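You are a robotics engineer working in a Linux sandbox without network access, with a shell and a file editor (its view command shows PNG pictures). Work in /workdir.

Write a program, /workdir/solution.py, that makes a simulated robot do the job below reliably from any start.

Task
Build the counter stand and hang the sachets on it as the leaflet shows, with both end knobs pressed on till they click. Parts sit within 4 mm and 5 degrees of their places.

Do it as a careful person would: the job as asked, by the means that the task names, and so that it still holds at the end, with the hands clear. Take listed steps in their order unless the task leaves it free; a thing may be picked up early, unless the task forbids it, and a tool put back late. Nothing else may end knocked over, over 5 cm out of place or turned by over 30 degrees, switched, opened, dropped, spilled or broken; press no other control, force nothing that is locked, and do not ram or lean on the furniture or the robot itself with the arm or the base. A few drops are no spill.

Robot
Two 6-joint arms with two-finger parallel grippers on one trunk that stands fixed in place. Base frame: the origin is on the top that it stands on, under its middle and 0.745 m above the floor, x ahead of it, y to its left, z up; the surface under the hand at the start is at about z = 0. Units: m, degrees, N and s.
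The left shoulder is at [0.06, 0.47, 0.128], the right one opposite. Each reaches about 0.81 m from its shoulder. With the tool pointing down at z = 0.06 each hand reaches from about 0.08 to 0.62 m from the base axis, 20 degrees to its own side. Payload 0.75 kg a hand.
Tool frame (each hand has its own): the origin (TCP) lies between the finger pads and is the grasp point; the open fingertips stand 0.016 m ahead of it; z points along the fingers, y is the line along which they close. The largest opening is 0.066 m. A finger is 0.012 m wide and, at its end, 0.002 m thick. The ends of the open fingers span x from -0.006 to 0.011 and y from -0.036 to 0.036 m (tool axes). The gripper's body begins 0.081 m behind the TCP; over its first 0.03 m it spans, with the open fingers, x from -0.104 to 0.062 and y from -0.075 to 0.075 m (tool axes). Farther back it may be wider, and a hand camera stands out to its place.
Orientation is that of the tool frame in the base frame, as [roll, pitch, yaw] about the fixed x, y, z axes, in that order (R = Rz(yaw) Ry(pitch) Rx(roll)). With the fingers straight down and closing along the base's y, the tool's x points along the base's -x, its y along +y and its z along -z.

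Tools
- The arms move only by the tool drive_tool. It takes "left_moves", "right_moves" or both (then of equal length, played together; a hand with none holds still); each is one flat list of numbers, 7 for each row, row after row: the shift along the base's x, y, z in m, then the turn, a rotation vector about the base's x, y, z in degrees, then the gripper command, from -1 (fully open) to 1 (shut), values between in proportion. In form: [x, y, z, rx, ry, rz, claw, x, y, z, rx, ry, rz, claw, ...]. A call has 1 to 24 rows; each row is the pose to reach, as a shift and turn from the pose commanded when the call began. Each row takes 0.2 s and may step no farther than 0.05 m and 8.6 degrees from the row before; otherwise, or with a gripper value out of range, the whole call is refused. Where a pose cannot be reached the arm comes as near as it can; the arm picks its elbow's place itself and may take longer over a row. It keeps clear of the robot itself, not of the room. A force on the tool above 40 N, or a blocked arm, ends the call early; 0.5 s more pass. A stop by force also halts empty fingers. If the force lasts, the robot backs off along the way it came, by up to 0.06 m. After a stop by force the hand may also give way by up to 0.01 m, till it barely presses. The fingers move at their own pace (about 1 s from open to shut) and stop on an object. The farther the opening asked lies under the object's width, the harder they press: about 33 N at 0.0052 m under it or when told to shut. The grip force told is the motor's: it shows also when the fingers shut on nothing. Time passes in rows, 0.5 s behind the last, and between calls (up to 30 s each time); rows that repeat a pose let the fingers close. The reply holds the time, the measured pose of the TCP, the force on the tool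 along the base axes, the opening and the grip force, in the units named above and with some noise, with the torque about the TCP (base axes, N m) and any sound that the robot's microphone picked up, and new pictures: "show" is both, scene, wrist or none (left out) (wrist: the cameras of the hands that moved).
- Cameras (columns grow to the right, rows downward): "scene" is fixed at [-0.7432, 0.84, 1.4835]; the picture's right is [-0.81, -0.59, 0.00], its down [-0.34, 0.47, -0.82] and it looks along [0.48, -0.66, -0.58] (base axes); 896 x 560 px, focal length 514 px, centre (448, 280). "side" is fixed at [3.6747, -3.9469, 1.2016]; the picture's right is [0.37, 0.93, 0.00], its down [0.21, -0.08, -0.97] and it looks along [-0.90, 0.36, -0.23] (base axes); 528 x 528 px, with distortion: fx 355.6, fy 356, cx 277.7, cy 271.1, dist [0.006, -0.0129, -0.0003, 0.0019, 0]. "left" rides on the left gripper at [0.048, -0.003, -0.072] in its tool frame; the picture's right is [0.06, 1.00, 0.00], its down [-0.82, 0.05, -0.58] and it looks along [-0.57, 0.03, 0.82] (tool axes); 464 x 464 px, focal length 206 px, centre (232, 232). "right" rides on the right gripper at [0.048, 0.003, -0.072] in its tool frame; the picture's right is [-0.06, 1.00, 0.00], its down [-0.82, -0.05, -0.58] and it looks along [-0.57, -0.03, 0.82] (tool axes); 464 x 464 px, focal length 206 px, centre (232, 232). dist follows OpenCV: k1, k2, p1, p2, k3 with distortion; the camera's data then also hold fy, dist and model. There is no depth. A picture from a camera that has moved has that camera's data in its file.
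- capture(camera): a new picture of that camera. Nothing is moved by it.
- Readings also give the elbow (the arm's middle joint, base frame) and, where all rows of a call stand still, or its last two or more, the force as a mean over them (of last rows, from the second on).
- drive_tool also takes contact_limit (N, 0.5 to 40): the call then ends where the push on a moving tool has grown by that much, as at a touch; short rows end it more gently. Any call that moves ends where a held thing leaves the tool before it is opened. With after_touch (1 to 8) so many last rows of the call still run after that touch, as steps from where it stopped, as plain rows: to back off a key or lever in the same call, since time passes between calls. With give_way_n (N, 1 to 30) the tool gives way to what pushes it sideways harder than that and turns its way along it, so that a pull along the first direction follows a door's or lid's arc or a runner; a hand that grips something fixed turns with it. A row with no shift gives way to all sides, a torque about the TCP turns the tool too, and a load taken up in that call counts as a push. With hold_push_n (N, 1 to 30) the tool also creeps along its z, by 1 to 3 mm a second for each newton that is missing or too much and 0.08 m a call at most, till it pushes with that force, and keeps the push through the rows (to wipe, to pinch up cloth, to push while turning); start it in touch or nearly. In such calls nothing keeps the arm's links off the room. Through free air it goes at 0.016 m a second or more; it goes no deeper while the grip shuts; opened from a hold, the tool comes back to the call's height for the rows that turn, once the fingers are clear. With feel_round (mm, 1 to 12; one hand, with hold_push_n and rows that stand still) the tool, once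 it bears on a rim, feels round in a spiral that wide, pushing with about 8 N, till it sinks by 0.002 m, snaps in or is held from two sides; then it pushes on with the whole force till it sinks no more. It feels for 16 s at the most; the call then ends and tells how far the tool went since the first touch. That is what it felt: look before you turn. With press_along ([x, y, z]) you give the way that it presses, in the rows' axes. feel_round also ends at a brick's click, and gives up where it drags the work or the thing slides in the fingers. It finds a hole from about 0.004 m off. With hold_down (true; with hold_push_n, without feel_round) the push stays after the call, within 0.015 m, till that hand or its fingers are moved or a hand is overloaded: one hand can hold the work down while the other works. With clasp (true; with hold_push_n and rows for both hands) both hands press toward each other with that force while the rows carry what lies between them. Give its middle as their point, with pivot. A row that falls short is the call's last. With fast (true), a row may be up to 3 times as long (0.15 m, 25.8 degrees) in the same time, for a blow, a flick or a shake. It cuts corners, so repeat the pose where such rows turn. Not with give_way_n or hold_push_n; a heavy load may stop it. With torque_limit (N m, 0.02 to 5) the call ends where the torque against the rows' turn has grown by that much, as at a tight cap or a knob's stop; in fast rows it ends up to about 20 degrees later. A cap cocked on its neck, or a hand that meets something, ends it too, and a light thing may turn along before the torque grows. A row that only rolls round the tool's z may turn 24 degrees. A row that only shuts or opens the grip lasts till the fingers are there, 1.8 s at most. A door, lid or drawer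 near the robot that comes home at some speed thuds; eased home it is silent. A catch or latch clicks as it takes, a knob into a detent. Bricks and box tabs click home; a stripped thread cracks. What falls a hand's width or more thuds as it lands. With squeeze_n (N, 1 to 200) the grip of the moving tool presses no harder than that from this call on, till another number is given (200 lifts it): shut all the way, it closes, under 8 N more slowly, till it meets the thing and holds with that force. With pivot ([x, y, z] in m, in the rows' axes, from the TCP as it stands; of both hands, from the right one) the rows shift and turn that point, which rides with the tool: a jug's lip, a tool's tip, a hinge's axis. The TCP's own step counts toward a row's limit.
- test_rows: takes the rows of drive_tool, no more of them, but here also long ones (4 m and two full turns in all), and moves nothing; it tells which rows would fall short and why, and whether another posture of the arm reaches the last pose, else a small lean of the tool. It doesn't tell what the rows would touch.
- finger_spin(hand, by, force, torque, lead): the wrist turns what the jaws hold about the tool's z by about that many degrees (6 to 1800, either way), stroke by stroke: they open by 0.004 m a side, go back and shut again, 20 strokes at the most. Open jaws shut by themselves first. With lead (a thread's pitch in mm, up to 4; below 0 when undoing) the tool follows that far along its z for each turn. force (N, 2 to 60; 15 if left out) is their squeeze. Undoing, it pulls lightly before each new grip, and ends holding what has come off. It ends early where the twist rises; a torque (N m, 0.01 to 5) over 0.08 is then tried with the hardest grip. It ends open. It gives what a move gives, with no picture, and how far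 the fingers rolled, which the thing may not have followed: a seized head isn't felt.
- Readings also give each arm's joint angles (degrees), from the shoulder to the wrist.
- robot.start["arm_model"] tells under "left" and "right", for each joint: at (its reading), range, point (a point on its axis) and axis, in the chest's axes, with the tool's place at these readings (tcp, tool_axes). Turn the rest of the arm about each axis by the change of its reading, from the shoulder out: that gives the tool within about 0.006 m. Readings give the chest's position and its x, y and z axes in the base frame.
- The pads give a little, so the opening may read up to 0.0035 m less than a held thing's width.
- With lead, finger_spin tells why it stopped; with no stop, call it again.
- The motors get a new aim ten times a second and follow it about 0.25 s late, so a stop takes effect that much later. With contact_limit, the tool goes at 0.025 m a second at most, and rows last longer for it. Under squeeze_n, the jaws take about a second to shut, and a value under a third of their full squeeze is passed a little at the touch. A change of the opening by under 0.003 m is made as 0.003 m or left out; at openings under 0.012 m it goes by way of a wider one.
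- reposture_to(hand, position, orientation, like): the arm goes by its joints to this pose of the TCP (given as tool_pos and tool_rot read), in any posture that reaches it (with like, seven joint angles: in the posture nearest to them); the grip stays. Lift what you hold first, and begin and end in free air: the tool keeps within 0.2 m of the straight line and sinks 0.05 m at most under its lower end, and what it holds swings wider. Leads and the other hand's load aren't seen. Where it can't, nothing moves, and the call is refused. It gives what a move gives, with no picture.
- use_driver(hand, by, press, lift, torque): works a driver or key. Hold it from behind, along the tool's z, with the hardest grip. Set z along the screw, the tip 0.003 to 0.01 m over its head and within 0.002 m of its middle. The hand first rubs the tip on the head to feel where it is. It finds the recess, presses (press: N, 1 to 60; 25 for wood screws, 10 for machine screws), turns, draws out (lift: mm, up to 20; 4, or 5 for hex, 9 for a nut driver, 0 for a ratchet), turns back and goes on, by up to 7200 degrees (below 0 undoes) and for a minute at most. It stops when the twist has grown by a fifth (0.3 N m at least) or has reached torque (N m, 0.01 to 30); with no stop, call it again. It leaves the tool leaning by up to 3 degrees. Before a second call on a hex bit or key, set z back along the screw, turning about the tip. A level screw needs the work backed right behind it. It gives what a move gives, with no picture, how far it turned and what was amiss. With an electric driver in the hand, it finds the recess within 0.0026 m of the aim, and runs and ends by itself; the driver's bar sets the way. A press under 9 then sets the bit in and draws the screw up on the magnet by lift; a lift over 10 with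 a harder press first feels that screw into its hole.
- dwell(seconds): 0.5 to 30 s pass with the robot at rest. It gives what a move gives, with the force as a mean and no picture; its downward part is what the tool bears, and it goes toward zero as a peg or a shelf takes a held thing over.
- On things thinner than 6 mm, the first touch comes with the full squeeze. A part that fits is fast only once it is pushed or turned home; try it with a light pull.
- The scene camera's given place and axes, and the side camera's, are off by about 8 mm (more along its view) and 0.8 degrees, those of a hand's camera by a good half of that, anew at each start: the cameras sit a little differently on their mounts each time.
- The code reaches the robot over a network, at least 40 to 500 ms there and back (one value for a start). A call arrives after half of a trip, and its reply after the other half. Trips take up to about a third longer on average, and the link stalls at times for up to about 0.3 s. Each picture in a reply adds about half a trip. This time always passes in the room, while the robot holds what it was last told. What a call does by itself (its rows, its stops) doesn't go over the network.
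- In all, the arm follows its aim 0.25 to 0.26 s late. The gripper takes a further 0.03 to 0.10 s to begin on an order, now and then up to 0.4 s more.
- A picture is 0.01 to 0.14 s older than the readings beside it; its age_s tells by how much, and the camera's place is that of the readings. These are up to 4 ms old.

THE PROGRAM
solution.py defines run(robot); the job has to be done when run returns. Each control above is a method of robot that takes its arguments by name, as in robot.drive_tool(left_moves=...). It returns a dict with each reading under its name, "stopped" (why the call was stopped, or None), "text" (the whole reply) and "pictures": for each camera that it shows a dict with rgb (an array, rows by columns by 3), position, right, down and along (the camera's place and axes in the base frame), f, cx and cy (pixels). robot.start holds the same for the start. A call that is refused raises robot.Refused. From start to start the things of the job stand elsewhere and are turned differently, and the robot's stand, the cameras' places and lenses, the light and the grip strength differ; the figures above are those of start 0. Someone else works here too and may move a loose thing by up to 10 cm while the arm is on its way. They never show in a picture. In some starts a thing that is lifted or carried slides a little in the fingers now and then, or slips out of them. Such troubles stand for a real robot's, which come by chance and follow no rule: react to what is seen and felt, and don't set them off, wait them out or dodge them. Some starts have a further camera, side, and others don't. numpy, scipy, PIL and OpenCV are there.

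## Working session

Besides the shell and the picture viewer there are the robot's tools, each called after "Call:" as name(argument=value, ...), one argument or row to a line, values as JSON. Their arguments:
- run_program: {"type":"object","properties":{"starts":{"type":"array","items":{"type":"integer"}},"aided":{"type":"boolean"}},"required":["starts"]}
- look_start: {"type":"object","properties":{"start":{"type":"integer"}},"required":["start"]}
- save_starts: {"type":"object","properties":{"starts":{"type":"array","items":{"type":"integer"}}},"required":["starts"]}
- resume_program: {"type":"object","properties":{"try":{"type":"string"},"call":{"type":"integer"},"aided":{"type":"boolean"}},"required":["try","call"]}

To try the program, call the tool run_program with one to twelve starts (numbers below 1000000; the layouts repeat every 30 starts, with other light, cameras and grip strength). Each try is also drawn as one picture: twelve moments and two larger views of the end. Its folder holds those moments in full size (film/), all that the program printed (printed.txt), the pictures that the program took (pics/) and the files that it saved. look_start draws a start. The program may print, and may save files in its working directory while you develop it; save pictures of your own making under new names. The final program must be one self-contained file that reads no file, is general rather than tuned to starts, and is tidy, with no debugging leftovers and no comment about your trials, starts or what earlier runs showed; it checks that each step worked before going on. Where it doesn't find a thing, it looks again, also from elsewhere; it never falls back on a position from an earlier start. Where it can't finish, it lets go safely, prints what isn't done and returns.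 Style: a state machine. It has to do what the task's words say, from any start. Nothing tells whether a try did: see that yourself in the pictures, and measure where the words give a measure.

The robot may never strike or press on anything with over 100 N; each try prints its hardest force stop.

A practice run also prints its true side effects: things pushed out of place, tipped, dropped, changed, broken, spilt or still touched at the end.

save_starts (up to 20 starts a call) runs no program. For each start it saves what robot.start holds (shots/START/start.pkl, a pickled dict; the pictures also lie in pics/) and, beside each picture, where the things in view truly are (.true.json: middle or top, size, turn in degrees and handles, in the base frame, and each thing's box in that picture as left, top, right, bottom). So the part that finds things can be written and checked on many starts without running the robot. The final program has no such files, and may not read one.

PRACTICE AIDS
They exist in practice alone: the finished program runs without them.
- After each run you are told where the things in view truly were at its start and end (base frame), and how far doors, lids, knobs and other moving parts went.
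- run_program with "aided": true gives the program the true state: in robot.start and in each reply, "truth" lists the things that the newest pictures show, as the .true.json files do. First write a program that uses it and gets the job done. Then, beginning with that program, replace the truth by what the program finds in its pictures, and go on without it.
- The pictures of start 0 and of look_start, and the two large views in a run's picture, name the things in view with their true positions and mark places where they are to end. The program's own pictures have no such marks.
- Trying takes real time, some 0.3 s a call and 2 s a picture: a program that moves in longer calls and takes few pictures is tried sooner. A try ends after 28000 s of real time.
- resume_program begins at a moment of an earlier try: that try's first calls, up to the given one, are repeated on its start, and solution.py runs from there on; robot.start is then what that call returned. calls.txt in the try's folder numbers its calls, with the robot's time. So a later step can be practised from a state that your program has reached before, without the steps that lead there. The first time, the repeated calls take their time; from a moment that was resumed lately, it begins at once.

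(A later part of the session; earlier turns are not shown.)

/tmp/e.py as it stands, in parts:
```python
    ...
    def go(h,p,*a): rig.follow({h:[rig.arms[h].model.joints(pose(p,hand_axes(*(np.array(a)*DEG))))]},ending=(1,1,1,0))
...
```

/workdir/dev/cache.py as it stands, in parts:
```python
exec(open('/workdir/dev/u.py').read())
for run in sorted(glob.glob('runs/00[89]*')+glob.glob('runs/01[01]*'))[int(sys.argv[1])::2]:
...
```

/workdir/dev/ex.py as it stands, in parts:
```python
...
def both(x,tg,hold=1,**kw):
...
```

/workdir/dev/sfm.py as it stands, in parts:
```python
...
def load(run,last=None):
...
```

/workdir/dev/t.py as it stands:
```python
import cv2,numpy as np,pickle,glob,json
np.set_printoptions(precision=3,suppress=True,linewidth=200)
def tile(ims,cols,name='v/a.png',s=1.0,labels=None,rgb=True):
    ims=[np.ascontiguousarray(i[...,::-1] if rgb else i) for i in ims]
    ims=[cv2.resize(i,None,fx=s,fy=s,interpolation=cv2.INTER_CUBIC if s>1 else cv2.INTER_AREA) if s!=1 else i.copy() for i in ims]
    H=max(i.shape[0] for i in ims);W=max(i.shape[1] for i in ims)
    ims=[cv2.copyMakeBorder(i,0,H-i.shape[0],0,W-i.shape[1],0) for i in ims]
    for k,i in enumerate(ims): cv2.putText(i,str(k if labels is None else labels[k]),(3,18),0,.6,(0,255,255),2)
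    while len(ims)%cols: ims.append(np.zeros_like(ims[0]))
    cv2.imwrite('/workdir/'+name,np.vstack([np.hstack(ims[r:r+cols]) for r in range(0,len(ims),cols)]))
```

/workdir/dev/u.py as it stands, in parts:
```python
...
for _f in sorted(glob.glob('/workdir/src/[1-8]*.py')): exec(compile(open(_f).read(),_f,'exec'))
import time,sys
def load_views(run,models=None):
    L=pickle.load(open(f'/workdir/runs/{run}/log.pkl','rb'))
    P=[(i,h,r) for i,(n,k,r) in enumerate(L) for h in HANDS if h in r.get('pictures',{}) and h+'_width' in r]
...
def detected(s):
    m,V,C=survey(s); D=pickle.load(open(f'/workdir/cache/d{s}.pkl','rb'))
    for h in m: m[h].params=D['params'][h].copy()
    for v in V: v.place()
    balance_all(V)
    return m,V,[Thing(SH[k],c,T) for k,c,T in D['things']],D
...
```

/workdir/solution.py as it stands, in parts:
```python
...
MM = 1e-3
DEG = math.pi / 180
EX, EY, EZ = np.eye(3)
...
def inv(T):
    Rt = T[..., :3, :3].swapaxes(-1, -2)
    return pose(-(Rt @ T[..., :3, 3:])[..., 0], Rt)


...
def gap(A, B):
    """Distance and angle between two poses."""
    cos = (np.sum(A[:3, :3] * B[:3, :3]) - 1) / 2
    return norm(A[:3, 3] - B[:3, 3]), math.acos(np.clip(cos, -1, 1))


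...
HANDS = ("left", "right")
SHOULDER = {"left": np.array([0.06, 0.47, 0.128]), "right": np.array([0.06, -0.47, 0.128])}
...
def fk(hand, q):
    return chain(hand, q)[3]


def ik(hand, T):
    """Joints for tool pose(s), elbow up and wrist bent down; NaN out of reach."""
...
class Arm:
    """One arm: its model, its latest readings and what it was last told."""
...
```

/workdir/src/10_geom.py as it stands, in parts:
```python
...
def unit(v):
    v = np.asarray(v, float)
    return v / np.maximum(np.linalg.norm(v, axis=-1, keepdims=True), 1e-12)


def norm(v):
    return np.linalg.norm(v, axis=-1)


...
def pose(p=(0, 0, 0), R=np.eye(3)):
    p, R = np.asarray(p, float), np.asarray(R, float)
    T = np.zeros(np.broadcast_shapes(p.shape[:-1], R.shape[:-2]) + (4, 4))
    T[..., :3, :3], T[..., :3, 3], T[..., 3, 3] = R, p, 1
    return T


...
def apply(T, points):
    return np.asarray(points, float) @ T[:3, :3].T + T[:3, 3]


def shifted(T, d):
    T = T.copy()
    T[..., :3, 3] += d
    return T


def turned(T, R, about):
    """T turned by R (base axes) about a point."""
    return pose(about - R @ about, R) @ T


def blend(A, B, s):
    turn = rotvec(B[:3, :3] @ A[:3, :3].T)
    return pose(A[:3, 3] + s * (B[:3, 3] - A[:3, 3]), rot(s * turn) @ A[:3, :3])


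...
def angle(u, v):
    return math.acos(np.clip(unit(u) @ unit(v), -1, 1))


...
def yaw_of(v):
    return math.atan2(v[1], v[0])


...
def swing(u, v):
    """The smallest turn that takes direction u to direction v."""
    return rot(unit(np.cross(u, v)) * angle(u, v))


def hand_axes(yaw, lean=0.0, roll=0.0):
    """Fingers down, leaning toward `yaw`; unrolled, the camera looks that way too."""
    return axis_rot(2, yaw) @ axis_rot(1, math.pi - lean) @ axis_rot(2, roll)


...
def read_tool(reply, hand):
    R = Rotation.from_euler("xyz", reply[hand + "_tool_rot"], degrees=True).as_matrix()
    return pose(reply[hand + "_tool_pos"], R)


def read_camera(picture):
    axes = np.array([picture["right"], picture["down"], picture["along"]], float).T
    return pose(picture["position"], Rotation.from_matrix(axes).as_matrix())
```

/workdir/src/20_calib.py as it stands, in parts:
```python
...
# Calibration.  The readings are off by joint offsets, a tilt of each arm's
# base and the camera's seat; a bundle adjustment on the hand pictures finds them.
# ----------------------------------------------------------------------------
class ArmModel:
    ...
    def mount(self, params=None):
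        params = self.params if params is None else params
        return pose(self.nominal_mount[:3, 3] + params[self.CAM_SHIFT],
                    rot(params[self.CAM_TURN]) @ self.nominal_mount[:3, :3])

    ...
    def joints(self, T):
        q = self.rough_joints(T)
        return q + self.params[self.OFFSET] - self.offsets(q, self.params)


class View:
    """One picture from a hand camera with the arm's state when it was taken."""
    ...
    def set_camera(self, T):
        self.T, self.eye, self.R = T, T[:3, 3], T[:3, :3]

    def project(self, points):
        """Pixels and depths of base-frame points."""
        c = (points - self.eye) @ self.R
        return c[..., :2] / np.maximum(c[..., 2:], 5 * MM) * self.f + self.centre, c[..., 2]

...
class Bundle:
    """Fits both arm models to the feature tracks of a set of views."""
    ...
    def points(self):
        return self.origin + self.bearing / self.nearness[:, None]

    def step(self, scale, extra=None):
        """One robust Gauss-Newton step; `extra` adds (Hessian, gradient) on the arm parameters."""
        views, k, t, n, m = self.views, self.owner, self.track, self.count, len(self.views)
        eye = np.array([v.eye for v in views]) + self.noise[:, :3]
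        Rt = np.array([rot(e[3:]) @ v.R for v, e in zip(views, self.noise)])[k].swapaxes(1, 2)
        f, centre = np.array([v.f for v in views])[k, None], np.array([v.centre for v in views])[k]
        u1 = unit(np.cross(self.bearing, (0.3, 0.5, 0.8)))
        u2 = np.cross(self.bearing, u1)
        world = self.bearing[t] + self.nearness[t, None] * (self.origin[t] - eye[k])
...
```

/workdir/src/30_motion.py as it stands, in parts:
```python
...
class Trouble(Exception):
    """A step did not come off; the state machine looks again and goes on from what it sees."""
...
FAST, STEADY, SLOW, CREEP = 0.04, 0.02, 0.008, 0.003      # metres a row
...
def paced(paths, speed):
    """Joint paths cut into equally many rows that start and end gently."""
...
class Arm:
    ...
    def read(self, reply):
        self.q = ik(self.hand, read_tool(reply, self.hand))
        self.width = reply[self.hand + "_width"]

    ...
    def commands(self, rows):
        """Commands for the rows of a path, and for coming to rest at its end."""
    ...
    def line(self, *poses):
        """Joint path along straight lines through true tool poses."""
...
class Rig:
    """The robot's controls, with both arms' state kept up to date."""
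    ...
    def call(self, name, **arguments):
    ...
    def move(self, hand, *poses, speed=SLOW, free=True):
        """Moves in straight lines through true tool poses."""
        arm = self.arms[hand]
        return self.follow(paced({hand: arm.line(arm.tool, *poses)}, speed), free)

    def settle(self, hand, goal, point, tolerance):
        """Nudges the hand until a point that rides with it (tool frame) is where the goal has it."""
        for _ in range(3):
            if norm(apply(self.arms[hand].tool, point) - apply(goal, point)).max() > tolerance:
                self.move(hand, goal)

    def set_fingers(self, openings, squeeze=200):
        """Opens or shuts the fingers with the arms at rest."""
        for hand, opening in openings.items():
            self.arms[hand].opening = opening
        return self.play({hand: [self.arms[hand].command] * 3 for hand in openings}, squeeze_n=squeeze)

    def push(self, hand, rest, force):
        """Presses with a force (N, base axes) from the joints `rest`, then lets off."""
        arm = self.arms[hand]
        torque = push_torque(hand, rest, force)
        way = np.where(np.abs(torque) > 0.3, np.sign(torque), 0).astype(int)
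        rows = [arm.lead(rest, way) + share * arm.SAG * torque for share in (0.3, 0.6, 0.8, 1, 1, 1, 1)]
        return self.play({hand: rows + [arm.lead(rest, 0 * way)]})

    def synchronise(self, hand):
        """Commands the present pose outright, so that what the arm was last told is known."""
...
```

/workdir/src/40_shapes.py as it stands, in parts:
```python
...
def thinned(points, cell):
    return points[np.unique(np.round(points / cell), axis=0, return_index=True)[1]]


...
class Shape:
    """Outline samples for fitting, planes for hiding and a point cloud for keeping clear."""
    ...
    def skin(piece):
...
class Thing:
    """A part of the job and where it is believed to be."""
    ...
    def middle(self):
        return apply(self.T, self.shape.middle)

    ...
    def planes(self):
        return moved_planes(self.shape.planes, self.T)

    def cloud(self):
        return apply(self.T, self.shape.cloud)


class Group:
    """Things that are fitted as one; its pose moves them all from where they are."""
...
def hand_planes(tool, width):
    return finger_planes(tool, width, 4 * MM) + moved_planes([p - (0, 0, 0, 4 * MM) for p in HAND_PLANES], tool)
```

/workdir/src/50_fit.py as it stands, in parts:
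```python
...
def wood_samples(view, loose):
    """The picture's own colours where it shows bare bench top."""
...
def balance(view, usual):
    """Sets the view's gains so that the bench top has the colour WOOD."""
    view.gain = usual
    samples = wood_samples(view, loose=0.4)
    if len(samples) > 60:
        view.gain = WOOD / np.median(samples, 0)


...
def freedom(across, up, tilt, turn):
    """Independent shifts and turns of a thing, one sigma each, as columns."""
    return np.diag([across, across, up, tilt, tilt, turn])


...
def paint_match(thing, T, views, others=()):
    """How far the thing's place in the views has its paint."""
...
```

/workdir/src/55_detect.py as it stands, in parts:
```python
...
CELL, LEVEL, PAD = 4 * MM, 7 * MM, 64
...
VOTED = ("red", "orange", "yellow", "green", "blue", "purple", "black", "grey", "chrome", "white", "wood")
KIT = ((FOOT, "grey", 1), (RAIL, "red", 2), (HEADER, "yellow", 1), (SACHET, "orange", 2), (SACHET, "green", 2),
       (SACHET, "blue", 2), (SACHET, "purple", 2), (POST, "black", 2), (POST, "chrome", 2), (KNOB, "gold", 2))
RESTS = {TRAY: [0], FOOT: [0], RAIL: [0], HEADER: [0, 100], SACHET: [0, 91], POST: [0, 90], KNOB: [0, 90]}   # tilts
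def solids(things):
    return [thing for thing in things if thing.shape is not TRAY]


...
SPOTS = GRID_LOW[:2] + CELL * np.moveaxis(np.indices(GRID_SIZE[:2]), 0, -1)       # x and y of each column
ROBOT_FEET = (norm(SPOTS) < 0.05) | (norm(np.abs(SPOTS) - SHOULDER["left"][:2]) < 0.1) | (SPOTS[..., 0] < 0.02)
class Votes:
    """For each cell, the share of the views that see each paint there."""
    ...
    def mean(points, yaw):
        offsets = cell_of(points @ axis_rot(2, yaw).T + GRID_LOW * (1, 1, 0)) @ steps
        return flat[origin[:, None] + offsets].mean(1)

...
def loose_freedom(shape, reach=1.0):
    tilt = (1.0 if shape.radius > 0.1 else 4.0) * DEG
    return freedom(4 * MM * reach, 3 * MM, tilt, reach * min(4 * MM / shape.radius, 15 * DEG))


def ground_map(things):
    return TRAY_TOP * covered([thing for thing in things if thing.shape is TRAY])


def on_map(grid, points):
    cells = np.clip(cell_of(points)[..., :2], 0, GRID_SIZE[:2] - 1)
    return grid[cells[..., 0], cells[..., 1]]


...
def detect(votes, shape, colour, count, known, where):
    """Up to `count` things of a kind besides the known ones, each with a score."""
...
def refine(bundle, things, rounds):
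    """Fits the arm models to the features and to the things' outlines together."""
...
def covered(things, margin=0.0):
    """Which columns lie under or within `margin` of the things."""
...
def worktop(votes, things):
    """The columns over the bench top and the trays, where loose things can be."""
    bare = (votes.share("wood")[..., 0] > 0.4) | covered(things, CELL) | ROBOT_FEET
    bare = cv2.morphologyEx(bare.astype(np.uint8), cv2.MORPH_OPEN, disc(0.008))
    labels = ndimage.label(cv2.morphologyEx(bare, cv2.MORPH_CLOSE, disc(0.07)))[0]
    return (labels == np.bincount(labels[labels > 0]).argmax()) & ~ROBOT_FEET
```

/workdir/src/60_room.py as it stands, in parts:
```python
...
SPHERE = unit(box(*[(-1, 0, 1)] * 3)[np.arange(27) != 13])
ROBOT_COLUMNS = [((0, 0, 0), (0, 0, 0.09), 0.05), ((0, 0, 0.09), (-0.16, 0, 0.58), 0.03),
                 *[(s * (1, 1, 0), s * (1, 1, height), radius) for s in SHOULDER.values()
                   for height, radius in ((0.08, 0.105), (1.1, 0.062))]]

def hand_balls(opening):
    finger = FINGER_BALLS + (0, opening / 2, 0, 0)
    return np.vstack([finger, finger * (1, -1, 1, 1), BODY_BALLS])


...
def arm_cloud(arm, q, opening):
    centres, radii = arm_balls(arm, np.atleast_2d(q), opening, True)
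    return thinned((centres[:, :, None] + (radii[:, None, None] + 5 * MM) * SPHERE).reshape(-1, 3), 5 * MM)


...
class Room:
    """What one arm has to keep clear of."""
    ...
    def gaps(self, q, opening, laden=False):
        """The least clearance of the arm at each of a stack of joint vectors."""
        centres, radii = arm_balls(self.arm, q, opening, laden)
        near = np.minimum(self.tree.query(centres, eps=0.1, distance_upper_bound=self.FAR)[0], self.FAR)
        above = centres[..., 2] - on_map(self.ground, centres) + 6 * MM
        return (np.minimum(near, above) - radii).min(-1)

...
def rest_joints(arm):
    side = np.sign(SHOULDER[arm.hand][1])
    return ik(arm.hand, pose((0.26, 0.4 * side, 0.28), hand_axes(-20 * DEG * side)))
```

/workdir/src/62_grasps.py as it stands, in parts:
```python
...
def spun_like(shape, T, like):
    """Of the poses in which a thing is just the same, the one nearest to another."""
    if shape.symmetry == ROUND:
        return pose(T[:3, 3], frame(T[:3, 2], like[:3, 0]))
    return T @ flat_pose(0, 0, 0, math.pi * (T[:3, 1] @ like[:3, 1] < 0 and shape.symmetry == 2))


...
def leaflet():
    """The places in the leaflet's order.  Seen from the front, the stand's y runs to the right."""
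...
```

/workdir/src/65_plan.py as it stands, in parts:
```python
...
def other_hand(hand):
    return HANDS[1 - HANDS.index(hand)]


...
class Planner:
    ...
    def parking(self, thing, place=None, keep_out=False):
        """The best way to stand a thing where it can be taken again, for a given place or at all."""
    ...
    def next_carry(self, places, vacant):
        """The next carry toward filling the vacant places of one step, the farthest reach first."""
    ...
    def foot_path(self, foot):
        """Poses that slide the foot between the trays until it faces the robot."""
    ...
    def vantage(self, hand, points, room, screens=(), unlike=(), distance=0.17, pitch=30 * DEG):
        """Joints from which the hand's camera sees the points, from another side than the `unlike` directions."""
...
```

```bash
cd /workdir; cat > src/70_bench.py <<'E'
# ----------------------------------------------------------------------------
# The bench: what is known about the things on it, and the looks that tell it.
# ----------------------------------------------------------------------------
SURVEY = (      # the left hand's x, y, z, yaw, lean and roll; the right hand mirrors them
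    (0.19, 0.14, 0.28, -70, 10, -90), (0.37, 0.19, 0.29, 80, 5, 0), (0.37, 0.14, 0.3, 80, -15, 0),
    (0.19, 0.27, 0.29, 30, 30, 0), (0.25, 0.34, 0.29, 60, 35, 0), (0.29, 0.49, 0.27, -10, 45, -70),
    (0.23, 0.19, 0.27, -80, 35, 0), (0.37, 0.24, 0.27, -110, -15, 0), (0.26, 0.55, 0.28, -110, -15, 0),
    (0.35, 0.55, 0.3, -30, 0, 70), (0.36, 0.49, 0.29, -90, 30, 20), (0.27, 0.55, 0.3, -60, 30, 0))
FOUND = 0.27        # the least score of a thing that is found anew
SEEN = 0.25         # the least score of a thing that is seen again where it was expected


def survey_joints(hand, x, y, z, yaw, lean, roll):
    side = np.sign(SHOULDER[hand][1])
    return ik(hand, pose((x, side * y, z), hand_axes(side * yaw * DEG, lean * DEG, side * roll * DEG)))


def fixtures(where, points):
    """A cloud over the robot's own columns and over whatever stands around the worktop."""
    around = ~where & ~ROBOT_FEET
    depth = ndimage.distance_transform_edt(around) * CELL
    height = np.minimum(0.05 + depth, 0.1)
    tall = points[on_map(around & (depth > 0.02), points) & (points[:, 2] > 0.05) & (points[:, 2] < 0.4)
                  & (norm(points[:, :2] - (0.5, 0)) < 0.6) & (np.abs(points[:, 0] - 0.55) < 0.2)]
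    if len(tall) >= 8:
        terms, keep = np.column_stack([tall[:, :2], np.ones(len(tall))]), slice(None)
        for _ in range(5):
            slope = np.linalg.lstsq(terms[keep], tall[keep, 2], rcond=None)[0]
            miss = np.abs(terms @ slope - tall[:, 2])
            keep = miss < 2.5 * np.median(miss) + MM
        board = cKDTree(tall[keep, :2]).query(SPOTS)[0] < 0.16
        height = np.where(board, np.clip(SPOTS @ slope[:2] + slope[2] + 0.015, 0.015, 0.3), height)
    shown = around & (depth < 0.2) & (np.indices(depth.shape).sum(0) % 2 == 0)
    clouds = [np.column_stack([SPOTS[shown], height[shown]])]
    clouds += [np.column_stack([SPOTS[shown & (depth < 0.01)], share * height[shown & (depth < 0.01)]]) for share in (0.4, 0.7)]
    clouds += [Shape.skin(rod(*column)) for column in ROBOT_COLUMNS]
    return thinned(np.vstack(clouds), 8 * MM)


def grip_freedom(thing, tool, loose):
    """How a held thing may sit otherwise than believed: mostly it slides and turns between the pads."""
    x, y, z = tool[:3, :3].T
    lever, firm = thing.middle - tool[:3, 3], 0.3 + 0.3 * loose
    shifts = [np.r_[way, 0, 0, 0] for way in (2 * MM * loose * x, 1.5 * MM * firm * y, 2 * MM * loose * z)]
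    turns = [np.r_[np.cross(way, lever), way] for way in (1.5 * DEG * firm * x, 2.5 * DEG * loose * y, 1.5 * DEG * firm * z)]
    return np.column_stack(shifts + turns)


class Bench:
    def __init__(self, rig):
        self.rig, self.things = rig, []
        self.gains = dict.fromkeys(HANDS, np.ones(3, np.float32))
        self.where = ~ROBOT_FEET
        self.fixtures = fixtures(self.where, np.zeros((0, 3)))

    def loose(self, places):
        placed = [place.thing for place in places]
        return [thing for thing in solids(self.things) if thing not in placed]

    def present(self):
        return [thing for thing in solids(self.things) if not thing.lost]

    def room(self, hand, without=(), extra=()):
        held = [arm.held for arm in self.rig.arms.values()]
        clouds = [thing.cloud() for thing in self.present() if thing not in [*without, *held]]
        return Room(self.rig.arms[hand], [self.fixtures, *clouds, *extra], ground_map(self.things))

    def view(self, hand, picture):
        arm, other = self.rig.arms[hand], self.rig.arms[other_hand(hand)]
        view = View(arm.model, picture, arm.width)
        view.screens = hand_planes(other.tool, other.width)
        balance(view, self.gains[hand])
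        return view

    def look(self, hand):
        view = self.view(hand, self.rig.call("capture", camera=hand)["pictures"][hand])
        self.rig.arms[hand].q = view.q
        return view

    def survey(self):
        """Looks over the bench with both hands, calibrates the arms on the pictures and finds the kit."""
        rig, views, mounts = self.rig, [], {hand: [] for hand in HANDS}
        rig.follow(paced({hand: [arm.q, survey_joints(hand, 0.28, 0.22, 0.29, 0, 0, 0)] for hand, arm in rig.arms.items()}, FAST))
        for hand in HANDS:
            rig.synchronise(hand)
        for stop in SURVEY:
            reply = rig.follow(paced({hand: [arm.q, survey_joints(hand, *stop)] for hand, arm in rig.arms.items()}, FAST), show="wrist")
            for hand in HANDS:
                mounts[hand].append(inv(read_tool(reply, hand)) @ read_camera(reply["pictures"][hand]))
                views.append(self.view(hand, reply["pictures"][hand]))
        for hand, arm in rig.arms.items():
            M = np.array(mounts[hand])
            arm.model.nominal_mount = pose(M[:, :3, 3].mean(0), Rotation.from_matrix(M[:, :3, :3]).mean().as_matrix())
        self.study(views)

    def study(self, views):
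        for view in views:
            view.place()
        bundle = Bundle({hand: arm.model for hand, arm in self.rig.arms.items()}, views)
        for scale in (30, 10, 4, 2, 1, 0.7, 0.7):
            bundle.step(scale)
        for view in views:
            view.gain = np.ones(3, np.float32)
        for hand in HANDS:
            self.gains[hand] = WOOD / np.median(np.vstack([wood_samples(view, 1) for view in views if view.hand == hand]), 0)
        for view in views:
            balance(view, self.gains[view.hand])
        self.things = [Thing(shape, colour, np.eye(4)) for shape, colour, count in KIT for _ in range(count)]
        for thing in self.things:
            thing.lost = True
        self.find(views, [thing for thing in self.things if thing.shape in (TRAY, FOOT, RAIL)], ~ROBOT_FEET)
        refine(bundle, self.known(), 3)
        self.where = worktop(Votes(views), self.known())
        self.find(views, [thing for thing in self.things if thing.lost], self.where)
        refine(bundle, self.known(), 3)
        self.things = [thing for thing in self.things if not (thing.lost and thing.shape is TRAY)]
        self.fixtures = fixtures(self.where, bundle.sure_points())

    def known(self):
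        return [thing for thing in self.things if not thing.lost]

    def find(self, views, wanted, where):
        """Looks for lost things in the views."""
        votes = None
        for (shape, colour), group in itertools.groupby(wanted, lambda thing: (thing.shape, thing.colour)):
            group = list(group)
            if votes is None or shape is POST:
                votes = Votes(views, self.known())
            for thing, (score, found) in zip(group, detect(votes, shape, colour, len(group), self.known(), where)):
                LOG("find", thing, score, found.middle / MM, angle(found.T[:3, 2], EZ) / DEG)  #dev
                if score > (0.1 if shape is TRAY else FOUND):
                    thing.T, thing.lost = found.T, False

    def sight(self, thing, views, free, search=True):
        """Fits a thing where it is expected; tells whether it is there."""
        result = fit(thing, thing.T, views, free, self.present(), search)
        match = paint_match(thing, result.T, views, self.present())
        LOG("sight", thing, result.score, result.count, match, (apply(result.T, thing.shape.middle) - thing.middle) / MM, angle(result.T[:3, 2], EZ) / DEG)  #dev
        seen = result.score > SEEN and result.count >= 12 and match > 0.15
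        if seen:
            thing.T = result.T
        return seen

    def anchor(self, view, stand, target, search):
        """Sets a view right by the parts of the stand that it shows, and its arm's bias with it."""
        arm = self.rig.arms[view.hand]
        view.carry(inv(arm.bias))
        if arm.held:
            arm.held.T = view.tool @ arm.grip
        free = freedom(3 * MM, 3 * MM, 0.5 * DEG, 0.6 * DEG) * (1 if search else 0.3)
        result = fit(Group(stand, target), np.eye(4), [view], free, self.present(), search)
        LOG("anchor", view.hand, result.score, result.count, (apply(result.T, target) - target) / MM, (apply(arm.bias @ result.T, target) - target) / MM)  #dev
        seen = result.score > SEEN and result.count >= 20
        if seen:
            view.carry(inv(result.T))
            arm.bias = arm.bias @ result.T
        return seen

    def measure_grip(self, arm, views, loose):
        """Finds how the thing sits in the hand whose view comes first."""
        thing, tool = arm.held, views[0].tool
        thing.T = tool @ arm.grip
        seen = self.sight(thing, views, grip_freedom(thing, tool, loose), search=loose > 0.5)
        arm.grip = inv(tool) @ spun_like(thing.shape, thing.T, tool @ arm.grip)
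        thing.T = tool @ arm.grip
        return seen
E
cat > src/80_job.py <<'E'
# ----------------------------------------------------------------------------
# The job, as a state machine: each state does one thing and returns the next.
# ----------------------------------------------------------------------------
def levelled(T, about):
    """A pose that is nearly upright, set quite upright about a point of the thing."""
    return turned(T, swing(T[:3, 2], EZ), apply(T, about)) if T[2, 2] > math.cos(4 * DEG) else T


class Job:
    MOST_TROUBLES = 1

    def __init__(self, robot):
        self.rig = Rig(robot)
        self.arms, self.bench = self.rig.arms, Bench(self.rig)
        self.planner, self.places = Planner(self.bench), leaflet()
        self.carry = self.seat = None
        self.watched, self.troubles = False, 0

    def run(self, state):
        while state:
            try:
                state = state()
            except Trouble as trouble:
                print("Trouble:", trouble)
                self.troubles += 1
                state = self.recover if self.troubles < self.MOST_TROUBLES else None

    # Moves.
    def travel(self, hand, goal, opening=None):
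        """Takes a hand to the given joints, clear of everything; the other hand makes way if need be."""
        arm, other = self.arms[hand], self.arms[other_hand(hand)]
        opening = arm.opening if opening is None else opening
        width = arm.width if arm.held else max(opening, arm.width)
        for making_way in (False, True):
            if making_way:
                self.rest(other.hand)
            route = self.bench.room(hand, extra=[arm_cloud(other, other.q, other.width)]).route(arm.q, goal, width)
            if route is not None:
                break
        else:
            raise Trouble("no clear way was found for the %s hand" % hand)
        self.run_route(arm, route, opening)

    def run_route(self, arm, route, opening):
        arm.opening = opening
        rows = [paced({arm.hand: part}, 0.03 if arm.held else FAST)[arm.hand] for part in route]
        self.rig.follow({arm.hand: np.vstack(rows)})
        if arm.adrift:
            self.rig.synchronise(arm.hand)
        if arm.held:
            arm.held.T = arm.tool @ arm.grip

    def rest(self, hand):
        arm, other = self.arms[hand], self.arms[other_hand(hand)]
        if np.abs(arm.q - rest_joints(arm)).max() > 2 * DEG:
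            route = self.bench.room(hand, extra=[arm_cloud(other, other.q, other.width)]).route(arm.q, rest_joints(arm), arm.width)
            if route is None:
                raise Trouble("the %s hand finds no clear way back" % hand)
            self.run_route(arm, route, arm.opening)

    def approach(self, hand, hover, low, opening):
        """Travels to a tool pose from which the hand will go on to another."""
        arm, other = self.arms[hand], self.arms[other_hand(hand)]
        goal = arm.line(hover, low)
        if Room(arm, [arm_cloud(other, other.q, other.width)], 0 * self.bench.where).gaps(goal[[0, -1]], opening, True).min() < 0:
            self.rest(other.hand)
        self.travel(hand, goal[0], opening)

    def watch(self, hand, points, extra=(), screens=(), **wishes):
        """Brings a hand's camera to see the points; tells whether it could."""
        arm, other = self.arms[hand], self.arms[other_hand(hand)]
        room = self.bench.room(hand, extra=[arm_cloud(other, other.q, other.width), *extra])
        for goal in self.planner.vantage(hand, points, room, screens, **wishes):
            route = room.route(arm.q, goal, arm.width)
            if route is not None:
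                self.run_route(arm, route, arm.opening)
                return True
        return False

    # Looks.
    def stand(self):
        return [place.thing for place in self.places if place.thing and place.shape not in (SACHET, KNOB)]

    def sense(self, search=False):
        """Looks with both hands at the carried thing and at what is to bear it."""
        hand, place = self.carry.hand, self.carry.place
        arm, target = self.arms[hand], apply(place.seat(), place.holes.mean(0))
        views = [self.bench.look(h) for h in (hand, other_hand(hand))[:1 + self.watched]]
        anchored = [self.bench.anchor(view, self.stand(), target, search) for view in views]
        if not any(anchored):
            raise Trouble("the stand is not seen where it was")
        views = views[:1] + [view for view, good in zip(views[1:], anchored[1:]) if good]
        if arm.held:
            arm.held.T = views[0].tool @ arm.grip
        for support in place.supports:
            if support.shape is not FOOT:
                self.bench.sight(support.thing, views, freedom(0.7 * MM, 0.3 * MM, 0.4 * DEG, 0.2 * DEG), search=False)
        if arm.held and not self.bench.measure_grip(arm, views, 1.0 if search else 0.4):
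            raise Trouble("the %s is not seen in the hand" % arm.held)
        SHOT(self, views, target)  #dev
        return views

    def goal(self, seat, shift):
        """The carried thing's pose at a shift from its seat."""
        return spun_like(self.carry.thing.shape, seat @ pose(shift), self.carry.thing.T)

    def miss(self, seat, shift):
        """How far each hole of the carried thing is from where that pose has it, in the seat's axes."""
        holes = self.carry.place.holes
        return (apply(self.carry.thing.T, holes) - apply(self.goal(seat, shift), holes)) @ seat[:3, :3]

    def aim(self, seat, shift):
        arm = self.arms[self.carry.hand]
        return arm.bias @ self.goal(seat, shift) @ inv(arm.grip)

    # States.
    def survey(self):
        self.bench.survey()
        return self.choose

    def choose(self):
        vacant = [place for place in self.places if place.thing is None]
        if any(thing.lost for thing in self.bench.things):
            return self.search
        if not vacant:
            return self.inspect
        if vacant[0].shape is FOOT:
            return self.clear_way
        self.carry = self.planner.next_carry(self.places, [place for place in vacant if place.step == vacant[0].step])
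        return self.pick

    def search(self):
        raise Trouble("lost " + str([str(t) for t in self.bench.things if t.lost]))

    def foot(self):
        return next(thing for thing in self.bench.things if thing.shape is FOOT)

    def clear_way(self):
        """Stands aside whatever lies where the foot is to go."""
        foot = self.foot()
        path = self.planner.foot_path(foot)
        swept = [Thing(FOOT, foot.colour, T) for T in path]
        for thing in sorted(self.bench.loose(self.places), key=lambda thing: -thing.middle[2]):
            if thing is not foot and (covered([thing]) & covered(swept, 0.008)).any():
                self.carry = self.planner.parking(thing, keep_out=covered(swept, 0.02))
                if not self.carry:
                    raise Trouble("the %s cannot be moved out of the foot's way" % thing)
                return self.pick
        distance, turn = gap(path[0], path[-1])
        if distance > 0.01 or turn > 4 * DEG:
            return self.slide
        foot.T, self.places[0].thing = path[0], foot
        return self.choose

    def slide(self):
        """Takes the foot by its pins, a hand on each, and slides it round."""
        foot, rig = self.foot(), self.rig
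        plan = self.planner.slide(foot, self.planner.foot_path(foot))
        start, grips = plan.path[0], {}
        for hand, grasp in plan.grasps.items():
            self.approach(hand, shifted(start @ grasp.G, HOVER * EZ), start @ grasp.G, grasp.opening)
        for hand, grasp in plan.grasps.items():
            for rise in (0.025, 0):
                view = self.bench.look(hand)
                if not self.bench.sight(foot, [view], freedom(5 * MM, 2.5 * MM, 0.3 * DEG, 1.2 * DEG)):
                    foot.lost = True
                    raise Trouble("the foot is not where it was")
                SHOT(self, [view], apply(foot.T, grasp.G[:3, 3]))  #dev
                goal = shifted(levelled(foot.T, grasp.G[:3, 3]) @ grasp.G, rise * EZ)
                rig.move(hand, shifted(goal, (self.arms[hand].tool[2, 3] - goal[2, 3]) * 0.7 * EZ), goal)
            rig.settle(hand, goal, np.zeros(3), 1.2 * MM)
            grips[hand] = inv(start) @ goal
        rig.set_fingers(dict.fromkeys(HANDS, 0.0))
        LOG("widths", [arm.width / MM for arm in self.arms.values()])  #dev
        if all(abs(arm.width - 7.5 * MM) < 3 * MM for arm in self.arms.values()):
            poses = np.array([blend(a, b, s) for a, b in zip(plan.path, plan.path[1:]) for s in (0.5, 1)])
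            rig.follow({hand: self.arms[hand].model.joints(poses[1::2] @ grips[hand]) for hand in HANDS}, free=False)
            foot.T = plan.path[-1]
        rig.set_fingers({hand: grasp.opening for hand, grasp in plan.grasps.items()})
        rig.follow(paced({hand: arm.line(arm.tool, shifted(arm.tool, HOVER * EZ)) for hand, arm in self.arms.items()}, STEADY))
        views = [self.bench.look(hand) for hand in HANDS]
        if not self.bench.sight(foot, views, freedom(4 * MM, 2 * MM, 0.3 * DEG, 1.5 * DEG)):
            foot.lost = True
        SHOT(self, views, foot.middle)  #dev
        return self.choose

    def pick(self):
        _, hand, thing, grasp, stance, _, place = self.carry
        arm, rig = self.arms[hand], self.rig
        tips = apply(grasp.G, (FINGER_X, 0, FINGER_TIP - 8 * MM))
        self.approach(hand, shifted(stance @ grasp.G, HOVER * EZ), stance @ grasp.G, grasp.opening)
        for rise, reach in ((0.025, 1.3), (0, 0.5)):
            view = self.bench.look(hand)
            seen = self.bench.sight(thing, [view], loose_freedom(thing.shape, reach))
            SHOT(self, [view], apply(thing.T, tips))  #dev
            if not seen:
                thing.lost = True
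                raise Trouble("the %s is not where it was" % thing)
            thing.T = spun_like(thing.shape, thing.T, stance)
            goal = shifted(levelled(thing.T, tips) @ grasp.G, rise * EZ)
            rig.move(hand, shifted(goal, (arm.tool[2, 3] - goal[2, 3]) * 0.7 * EZ), goal)
        rig.settle(hand, goal, np.zeros(3), 1.2 * MM)
        rig.set_fingers({hand: 0.0}, grasp.squeeze)
        LOG("grip", arm.width / MM, grasp.width / MM, (arm.tool[:3, 3] - goal[:3, 3]) / MM)  #dev
        if not -4.5 * MM < arm.width - grasp.width < 3 * MM:
            raise Trouble("the fingers did not close on the %s" % thing)
        arm.held, arm.grasp = thing, grasp
        arm.grip = shifted(inv(grasp.G), (inv(arm.tool) @ goal)[:3, 3] * (1, 0, 1))
        rig.move(hand, shifted(arm.tool, HOVER * EZ), speed=STEADY)
        view = self.bench.look(hand)
        seen = self.bench.measure_grip(arm, [view], 1.0)
        SHOT(self, [view], thing.middle)  #dev
        if not seen:
            raise Trouble("the %s is not seen in the hand" % thing)
        return self.bring if place else self.park

    def let_go(self):
        arm = self.arms[self.carry.hand]
        thing, grasp = arm.held, arm.grasp
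        back = (arm.tool @ arm.grip)[:3, :3] @ grasp.back
        arm.held = None
        self.rig.set_fingers({arm.hand: grasp.opening})
        self.rig.move(arm.hand, shifted(arm.tool, HOVER * back), speed=SLOW * 1.5)
        return thing

    def park(self):
        hand, goal = self.carry.hand, self.carry.goal
        arm, thing = self.arms[hand], self.carry.thing
        self.approach(hand, shifted(goal, HOVER * EZ) @ inv(arm.grip), goal @ inv(arm.grip), 0.0)
        view = self.bench.look(hand)
        if not self.bench.measure_grip(arm, [view], 1.0):
            raise Trouble("the %s is not seen in the hand" % thing)
        self.rig.move(hand, shifted(goal, 8 * MM * EZ) @ inv(arm.grip))
        self.rig.move(hand, shifted(goal, -3 * MM * EZ) @ inv(arm.grip), speed=CREEP, free=False)
        thing.T, thing.parked = arm.tool @ arm.grip, thing.parked + 1
        LOG("parked at", thing.T[:3, 3] / MM)  #dev
        self.let_go()
        view = self.bench.look(hand)
        thing.lost = not self.bench.sight(thing, [view], loose_freedom(thing.shape, 0.6))
        SHOT(self, [view], thing.middle)  #dev
        return self.choose

    def bring(self):
        """Carries the thing to just before its place, and the other hand to where it sees both."""
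        hand, thing, place = self.carry.hand, self.carry.thing, self.carry.place
        arm, seat = self.arms[hand], place.seat()
        final = arm.bias @ self.carry.goal @ inv(arm.grip)
        self.approach(hand, shifted(final, seat[:3, :3] @ place.ready), final, 0.0)
        way = arm.line(arm.tool, final, shifted(final, HOVER * self.carry.goal[:3, :3] @ arm.grasp.back))
        eye = (arm.tool @ arm.model.mount())[:3, 3]
        holes = apply(seat @ pose(place.poised), place.holes)
        hole = holes[np.argmin((holes - eye) @ (arm.tool @ arm.model.mount())[:3, 2])]
        self.watched = self.watch(
            other_hand(hand), hole + 12 * MM * SPHERE, [arm_cloud(arm, way[::3], arm.grasp.opening)],
            hand_planes(arm.tool, arm.width) + [planes for other in self.bench.present() if other is not thing for planes in other.planes()],
            unlike=[unit(hole - eye), unit((hole - eye) * (1, 1, 0))])
        self.sense(search=True)
        return self.engage

    def engage(self):
        """Lines the holes up with the pins or the peg and tries them on."""
        hand, place = self.carry.hand, self.carry.place
        arm, along = self.arms[hand], np.argmax(np.abs(place.ready))
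        across = [axis for axis in range(3) if axis != along]
        for attempt in range(6):
            for _ in range(4):
                self.seat = place.seat()
                goal = self.aim(self.seat, place.poised)
                self.rig.move(hand, goal)
                self.rig.settle(hand, goal, apply(arm.grip, place.holes), 0.8 * MM)
                self.sense()
                miss = self.miss(place.seat(), place.poised)
                LOG("poised", miss / MM, angle(arm.held.T[:3, 2], EZ) / DEG)  #dev
                if norm(miss[:, across]).max() < 1.0 * MM and np.abs(miss[:, along]).max() < 2.5 * MM:
                    break
            self.seat = place.seat()
            self.rig.move(hand, *[self.aim(self.seat, shift) for shift in place.entry], speed=CREEP, free=False)
            self.sense()
            miss = self.miss(place.seat(), place.entry[-1])
            LOG("entry", miss / MM, angle(arm.held.T[:3, 2], EZ) / DEG)  #dev
            if miss[:, along].max() < 3.5 * MM and norm(miss[:, across]).max() < 4 * MM:
                return self.lower
            self.rig.move(hand, shifted(arm.tool, self.seat[:3, :3] @ (place.poised - place.entry[-1]) * 0.7), free=False)
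        raise Trouble("the %s does not go on" % arm.held)

    def lower(self):
        """Runs the thing home, lets go and checks that it sits in its place."""
        hand, thing, place = self.carry.hand, self.carry.thing, self.carry.place
        arm = self.arms[hand]
        self.rig.move(hand, *[self.aim(self.seat, shift) for shift in place.onward], speed=CREEP, free=False)
        self.sense()
        LOG("home", self.miss(place.seat(), np.zeros(3)) / MM, angle(thing.T[:3, 2], EZ) / DEG)  #dev
        if thing.shape is KNOB:
            rest = arm.q
            for force in (8, 14, 20, 26, 32):
                reply = self.rig.push(hand, rest, -force * EZ)
                self.sense()
                LOG("push", force, [line for line in reply["text"].split("\n") if "sound" in line or "click" in line], self.miss(place.seat(), np.zeros(3)) / MM)  #dev
                if "click" in reply["text"]:
                    break
        self.let_go()
        views = self.sense()
        seen = self.bench.sight(thing, views, freedom(1.5 * MM, 1.5 * MM, 2 * DEG, 2 * DEG if thing.shape.radius < 0.1 else 0.5 * DEG))
        SHOT(self, views, thing.middle)  #dev
        miss = self.miss(place.seat(), np.zeros(3))
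        LOG("left", miss / MM, angle(thing.T[:3, 2], EZ) / DEG, yaw_of(self.goal(place.seat(), np.zeros(3))[:3, :3].T @ thing.T[:3, 0]) / DEG)  #dev
        if not seen or norm(miss).max() > 6 * MM:
            raise Trouble("the %s does not sit in its place" % thing)
        place.thing = thing
        return self.choose

    def inspect(self):
        for hand in HANDS:
            self.rest(hand)

    def recover(self):
        return None


def run(robot):
    job = Job(robot)
    job.run(job.survey)
E
python - <<'E'
s=open('/workdir/src/20_calib.py').read()
s=s.replace('''    def project(self, points):''','''    def carry(self, move):
        """Moves the view as a whole."""
        self.tool = move @ self.tool
        self.set_camera(move @ self.T)

    def project(self, points):''')
s=s.replace('''    def step(self, scale, extra=None):''','''    def sure_points(self):
        return self.points()[np.bincount(self.track, self.error) < 0.6 * np.bincount(self.track)]

    def step(self, scale, extra=None):''')
open('/workdir/src/20_calib.py','w').write(s)
s=open('/workdir/src/55_detect.py').read()
s=s.replace('''KIT = ((FOOT, "grey", 1), (RAIL, "red", 2), (HEADER, "yellow", 1), (SACHET, "orange", 2), (SACHET, "green", 2),
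       (SACHET, "blue", 2), (SACHET, "purple", 2), (POST, "black", 2), (POST, "chrome", 2), (KNOB, "gold", 2))''','''KIT = ((TRAY, "white", 2), (FOOT, "grey", 1), (RAIL, "red", 2), (HEADER, "yellow", 1),
       (SACHET, "orange", 2), (SACHET, "green", 2), (SACHET, "blue", 2), (SACHET, "purple", 2),
       (POST, "black", 2), (POST, "chrome", 2), (KNOB, "gold", 2))''')
open('/workdir/src/55_detect.py','w').write(s)
s=open('/workdir/src/60_room.py').read()
a=s.index("                 *[(s * (1, 1, 0)"); b=s.index("def hand_balls")
s=s[:a]+'''                 *[((x, y, 0), (x, y, height), radius) for x, y, _ in SHOULDER.values()
                   for height, radius in ((0.012, 0.105), (0.14, 0.062))]]


'''+s[b:]
open('/workdir/src/60_room.py','w').write(s)
s=open('/workdir/src/80_job.py').read()
s=s.replace("Room(arm, [arm_cloud(other, other.q, other.width)], 0 * self.bench.where).gaps(goal[[0, -1]], opening, True).min() < 0:","Room(arm, [arm_cloud(other, other.q, other.width)], self.bench.where - 2.0).gaps(goal[[0, -1]], opening, True).min() < 0.03:")
s=s.replace('''            poses = np.array([blend(a, b, s) for a, b in zip(plan.path, plan.path[1:]) for s in (0.5, 1)])
''','').replace("poses[1::2] @ grips","plan.path[1:] @ grips")
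open('/workdir/src/80_job.py','w').write(s)
s=open('/workdir/dev/u.py').read()
s=s.replace("import time,sys","import time,sys\ndef LOG(*a): pass\ndef SHOT(*a): pass")
open('/workdir/dev/u.py','w').write(s)
E
cat > dev/dry.py <<'E'
# kinematic dry run of the planner on cached layouts:  python dev/dry.py [-v] S...
exec(open('/workdir/dev/u.py').read())
VERB='-v' in sys.argv
def fake_job(s):
    m,V,th,D=detected(s)
    class R: start=pickle.load(open('/workdir/shots/0/start.pkl','rb')); Refused=KeyError
    job=Job(R); b=job.bench
    for h,a in job.arms.items(): a.model=m[h]; a.q=survey_joints(h,*SURVEY[-1]); a.adrift=False
    b.things=th; b.where=D['where']; b.fixtures=fixtures(b.where,D['points'][D['err']<.6]); job.rows=0
    def play(commands,**k): job.rows+=len(next(iter(commands.values())))+4
    def follow(rows,free=True,**k):
        play(rows)
        for h,r in rows.items(): job.arms[h].q=r[-1]; job.arms[h].width=job.arms[h].opening if not job.arms[h].held else job.arms[h].width
    job.rig.follow=follow
    return job,V
def lean(T): return angle(T[:3,2],-EZ)/DEG
def dry(s):
    job,V=fake_job(s); state=job.choose; out=[]; t0=time.time(); rig=job.rig; n=0
    try:
      while state!=job.inspect:
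        n+=1
        if n>90: raise Trouble('endless')
        if state==job.slide:
            foot=job.foot(); p=job.planner.slide(foot,job.planner.foot_path(foot))
            for h,g in p.grasps.items(): job.approach(h,shifted(p.path[0]@g.G,HOVER*EZ),p.path[0]@g.G,g.opening)
            foot.T=p.path[-1]
            for h,g in p.grasps.items(): job.arms[h].q=job.arms[h].model.joints(shifted(foot.T@g.G,HOVER*EZ))
            out.append('slide%d(%.1f y%d)'%(len(p.path),p.cost,foot.T[1,3]/MM)); state=job.choose
        elif state==job.pick:
            c=job.carry; a=job.arms[c.hand]; g=c.grasp
            out.append('%s%s%s%s:%.1f'%(c.hand[0].upper(),c.thing.shape.kind[0],'' if c.thing.upright else '_','' if c.place else '>(%d,%d)'%tuple(c.goal[:2,3]*100),c.cost))
            if VERB: print(c.thing,c.place,c.hand,'lean',round(lean(g.G)),'cost %.1f'%c.cost,'%.0fs'%(time.time()-t0))
            job.approach(c.hand,shifted(c.stance@g.G,HOVER*EZ),c.stance@g.G,g.opening)
            a.held,a.grasp,a.grip,a.width=c.thing,g,inv(g.G),g.width; a.opening=0
            if c.place:
                job.sense=lambda **k:None; job.bring()
                if not job.watched: out[-1]+='!W'
                c.place.thing=c.thing
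            else: job.approach(c.hand,shifted(c.goal,HOVER*EZ)@g.G,c.goal@g.G,0); c.thing.parked+=1
            c.thing.T=c.goal; a.held=None; a.width=a.opening=g.opening
            a.q=a.model.joints(shifted(c.goal@g.G,HOVER*c.goal[:3,:3]@g.back)); state=job.choose
        else: state=state()
      job.inspect()
    except Trouble as t: out.append('## '+str(t))
    short=[o for o in out if VERB or '>' in o or '#' in o or '!' in o or 'slide' in o or float(o.split(':')[1])>3.5]
    print(s,'n%d %ds cpu%d'%(len(out),job.rows*.2,time.time()-t0),*short,flush=True)
    return job,V
if __name__=='__main__':
    for s in [int(a) for a in sys.argv[1:] if a!='-v']: dry(s)
E
time python dev/dry.py -v 1
```

```text
black post step 2, black post left lean 0 cost 0.0 5s
black post step 2, black post right lean 0 cost 0.0 6s
red rail step 3, red rail left lean 0 cost 0.1 7s
green sachet None right lean 60 cost 5.8 13s
green sachet step 4, green sachet left lean 0 cost 1.0 13s
blue sachet step 4, blue sachet right lean 0 cost 1.0 14s
purple sachet step 4, purple sachet right lean 12 cost 1.2 15s
orange sachet step 4, orange sachet left lean 0 cost 1.0 15s
chrome post step 5, chrome post left lean 15 cost 0.1 16s
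chrome post step 5, chrome post right lean 15 cost 0.1 17s
red rail step 6, red rail right lean 15 cost 0.3 17s
orange sachet step 7, orange sachet left lean 24 cost 3.2 19s
blue sachet step 7, blue sachet left lean 12 cost 1.4 20s
green sachet step 7, green sachet right lean 12 cost 1.4 21s
purple sachet step 7, purple sachet left lean 0 cost 1.3 21s
yellow header step 8, yellow header right lean 28 cost 0.5 22s
gold knob step 9, gold knob left lean 15 cost 0.3 24s
gold knob step 9, gold knob right lean 15 cost 0.2 24s
1 n20 390s cpu24 slide21(0.6 y13) slide31(0.5 y0) Lp:0.0 Rp:0.0 Lr:0.1 Rs_>(8,-6):5.8 Ls:1.0 Rs:1.0 Rs:1.2 Ls:1.0 Lp:0.1 Rp:0.1 Rr:0.3 Ls:3.2 Ls:1.4 Rs:1.4 Ls:1.3 Rh:0.5 Lk:0.3 Rk:0.2
real	0m26.587s
user	0m26.316s
sys	0m0.101s
```

```bash
cd /workdir; cat > dev/hook.py <<'E'
# dev only: logging, overlay shots, checkpoints
import pickle as _pk, time as _tm, traceback as _tb, builtins as _bi
_S = dict(calls=0, t=0.0, shots=0, t0=_tm.time(), views=[])
def _fmt(a):
    if isinstance(a, (list, np.ndarray)) and len(a) and not isinstance(np.ravel(a)[0], str): return '[' + ' '.join('%.1f' % x for x in np.ravel(a)) + ']'
    if isinstance(a, (float, np.floating)): return '%.2f' % a
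    return str(a)
def LOG(*a):
    with open('log.txt', 'a') as f: f.write('%d %.0f ' % (_S['calls'], _S['t']) + ' '.join(map(_fmt, a)) + '\n')
def print(*a): LOG('PRINT', *a); _bi.print(_S['calls'], *[str(x)[:150] for x in a])
class _P(_pk.Pickler):
    def persistent_id(s, o):
        if isinstance(o, Shape): return ('shape', o.kind)
        if isinstance(o, type) and globals().get(o.__name__) is o and o.__module__ == Shape.__module__: return ('cls', o.__name__)
        if isinstance(o, _Rec): return ('robot', 0)
class _U(_pk.Unpickler):
    def persistent_load(s, p):
        if p[0] == 'shape': return globals()[p[1].upper()]
        return globals()[p[1]] if p[0] == 'cls' else _S.get('robot')
def SHOT(job, views, target):
    _S['shots'] += 1; os.makedirs('s', exist_ok=True)
    with open('s/%d.pkl' % _S['calls'], 'wb') as f:
        _P(f).dump(dict(views=views, target=np.array(target), things=job.bench.things, carry=job.carry, grips={h: (a.grip, a.held) for h, a in job.arms.items()}))
class _Rec:
    def __init__(s, robot): s._r = robot; s.Refused = robot.Refused; s.start = robot.start
    def __getattr__(s, n):
        def f(**k):
            r = getattr(s._r, n)(**k); _S['calls'] += 1; _S['t'] = r.get('time', _S['t'])
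            extra = [l for l in r['text'].split('\n') if not l.startswith(('time', 'left', 'right', 'chest'))] if n != 'capture' else []
            if extra or r.get('stopped'): LOG('REPLY', n, r.get('stopped'), *extra)
            _S['reply'] = r
            return r
        return f
def _wrap(name):
    f = getattr(Job, name)
    def g(self):
        if name not in ('choose', 'clear_way') or True:
            os.makedirs('c', exist_ok=True)
            if name != 'survey' and not os.path.exists('c/%d.pkl' % _S['calls']):
                with open('c/%d.pkl' % _S['calls'], 'wb') as o: _P(o).dump((self, name, _S['calls']))
        c = self.carry
        LOG('==', name, *((c.hand, c.thing, c.place or c.goal[:2, 3] / MM, 'lean', round(angle(c.grasp.G[:3, 2], -EZ) / DEG), 'cost', c.cost) if name == 'pick' else ()))
        return f(self)
    setattr(Job, name, g)
for _n in STATES: _wrap(_n)
_learn = Arm.learn
def _l(self, goal):
    with open('err.txt', 'a') as f: f.write('%d %s %s\n' % (_S['calls'], self.hand, ' '.join('%.3f' % x for x in np.r_[self.way, (goal - self.q) / DEG, self.trim[[0, 2]].ravel() / DEG, goal / DEG, (fk(self.hand, self.q) - fk(self.hand, goal))[:3, 3] / MM])))
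    _learn(self, goal)
Arm.learn = _l
def run(robot):
    robot = _S['robot'] = _Rec(robot)
    try:
        if RESUME and robot.start['time'] > 0:
            job, name, _S['calls'] = _U(open(RESUME, 'rb')).load(); job.troubles = 0
            job.run(getattr(job, name))
        else:
            job = Job(robot); job.run(job.survey)
    except Exception:
        LOG('CRASH', _tb.format_exc()); _bi.print('CRASH', _tb.format_exc()[-300:])
    LOG('END real', _tm.time() - _S['t0'], 'cpu', _tm.process_time())
E
cat > dev/build.sh <<'E'
#!/bin/sh
# sh dev/build.sh dev [checkpoint [exp.py]] : src + hook -> solution.py ;  sh dev/build.sh : final
cd /workdir
if [ -n "$1" ]; then
  { echo "import os"; echo "os.environ['OPENBLAS_NUM_THREADS']='1'"; for f in src/*.py $3; do cat $f; echo; echo; done
    echo "RESUME='$2'"; echo "STATES=[n for n in 'survey choose search clear_way slide pick park bring engage lower press release inspect recover finish'.split() if hasattr(Job,n)]"; cat dev/hook.py; } > solution.py
else
  python - <<'P'
import glob
t='\n\n\n'.join(open(f).read().strip('\n') for f in sorted(glob.glob('src/*.py')))+'\n'
open('solution.py','w').write(''.join(l for l in t.splitlines(True) if not l.rstrip().endswith('#dev')))
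P
fi
python -m py_compile solution.py && wc -l solution.py
E
sh dev/build.sh dev; (timeout 500 python dev/dry.py 0 3 4 5 6 7 8 9 > /tmp/d1.txt 2>&1 &)
```

```text
2308 solution.py
```

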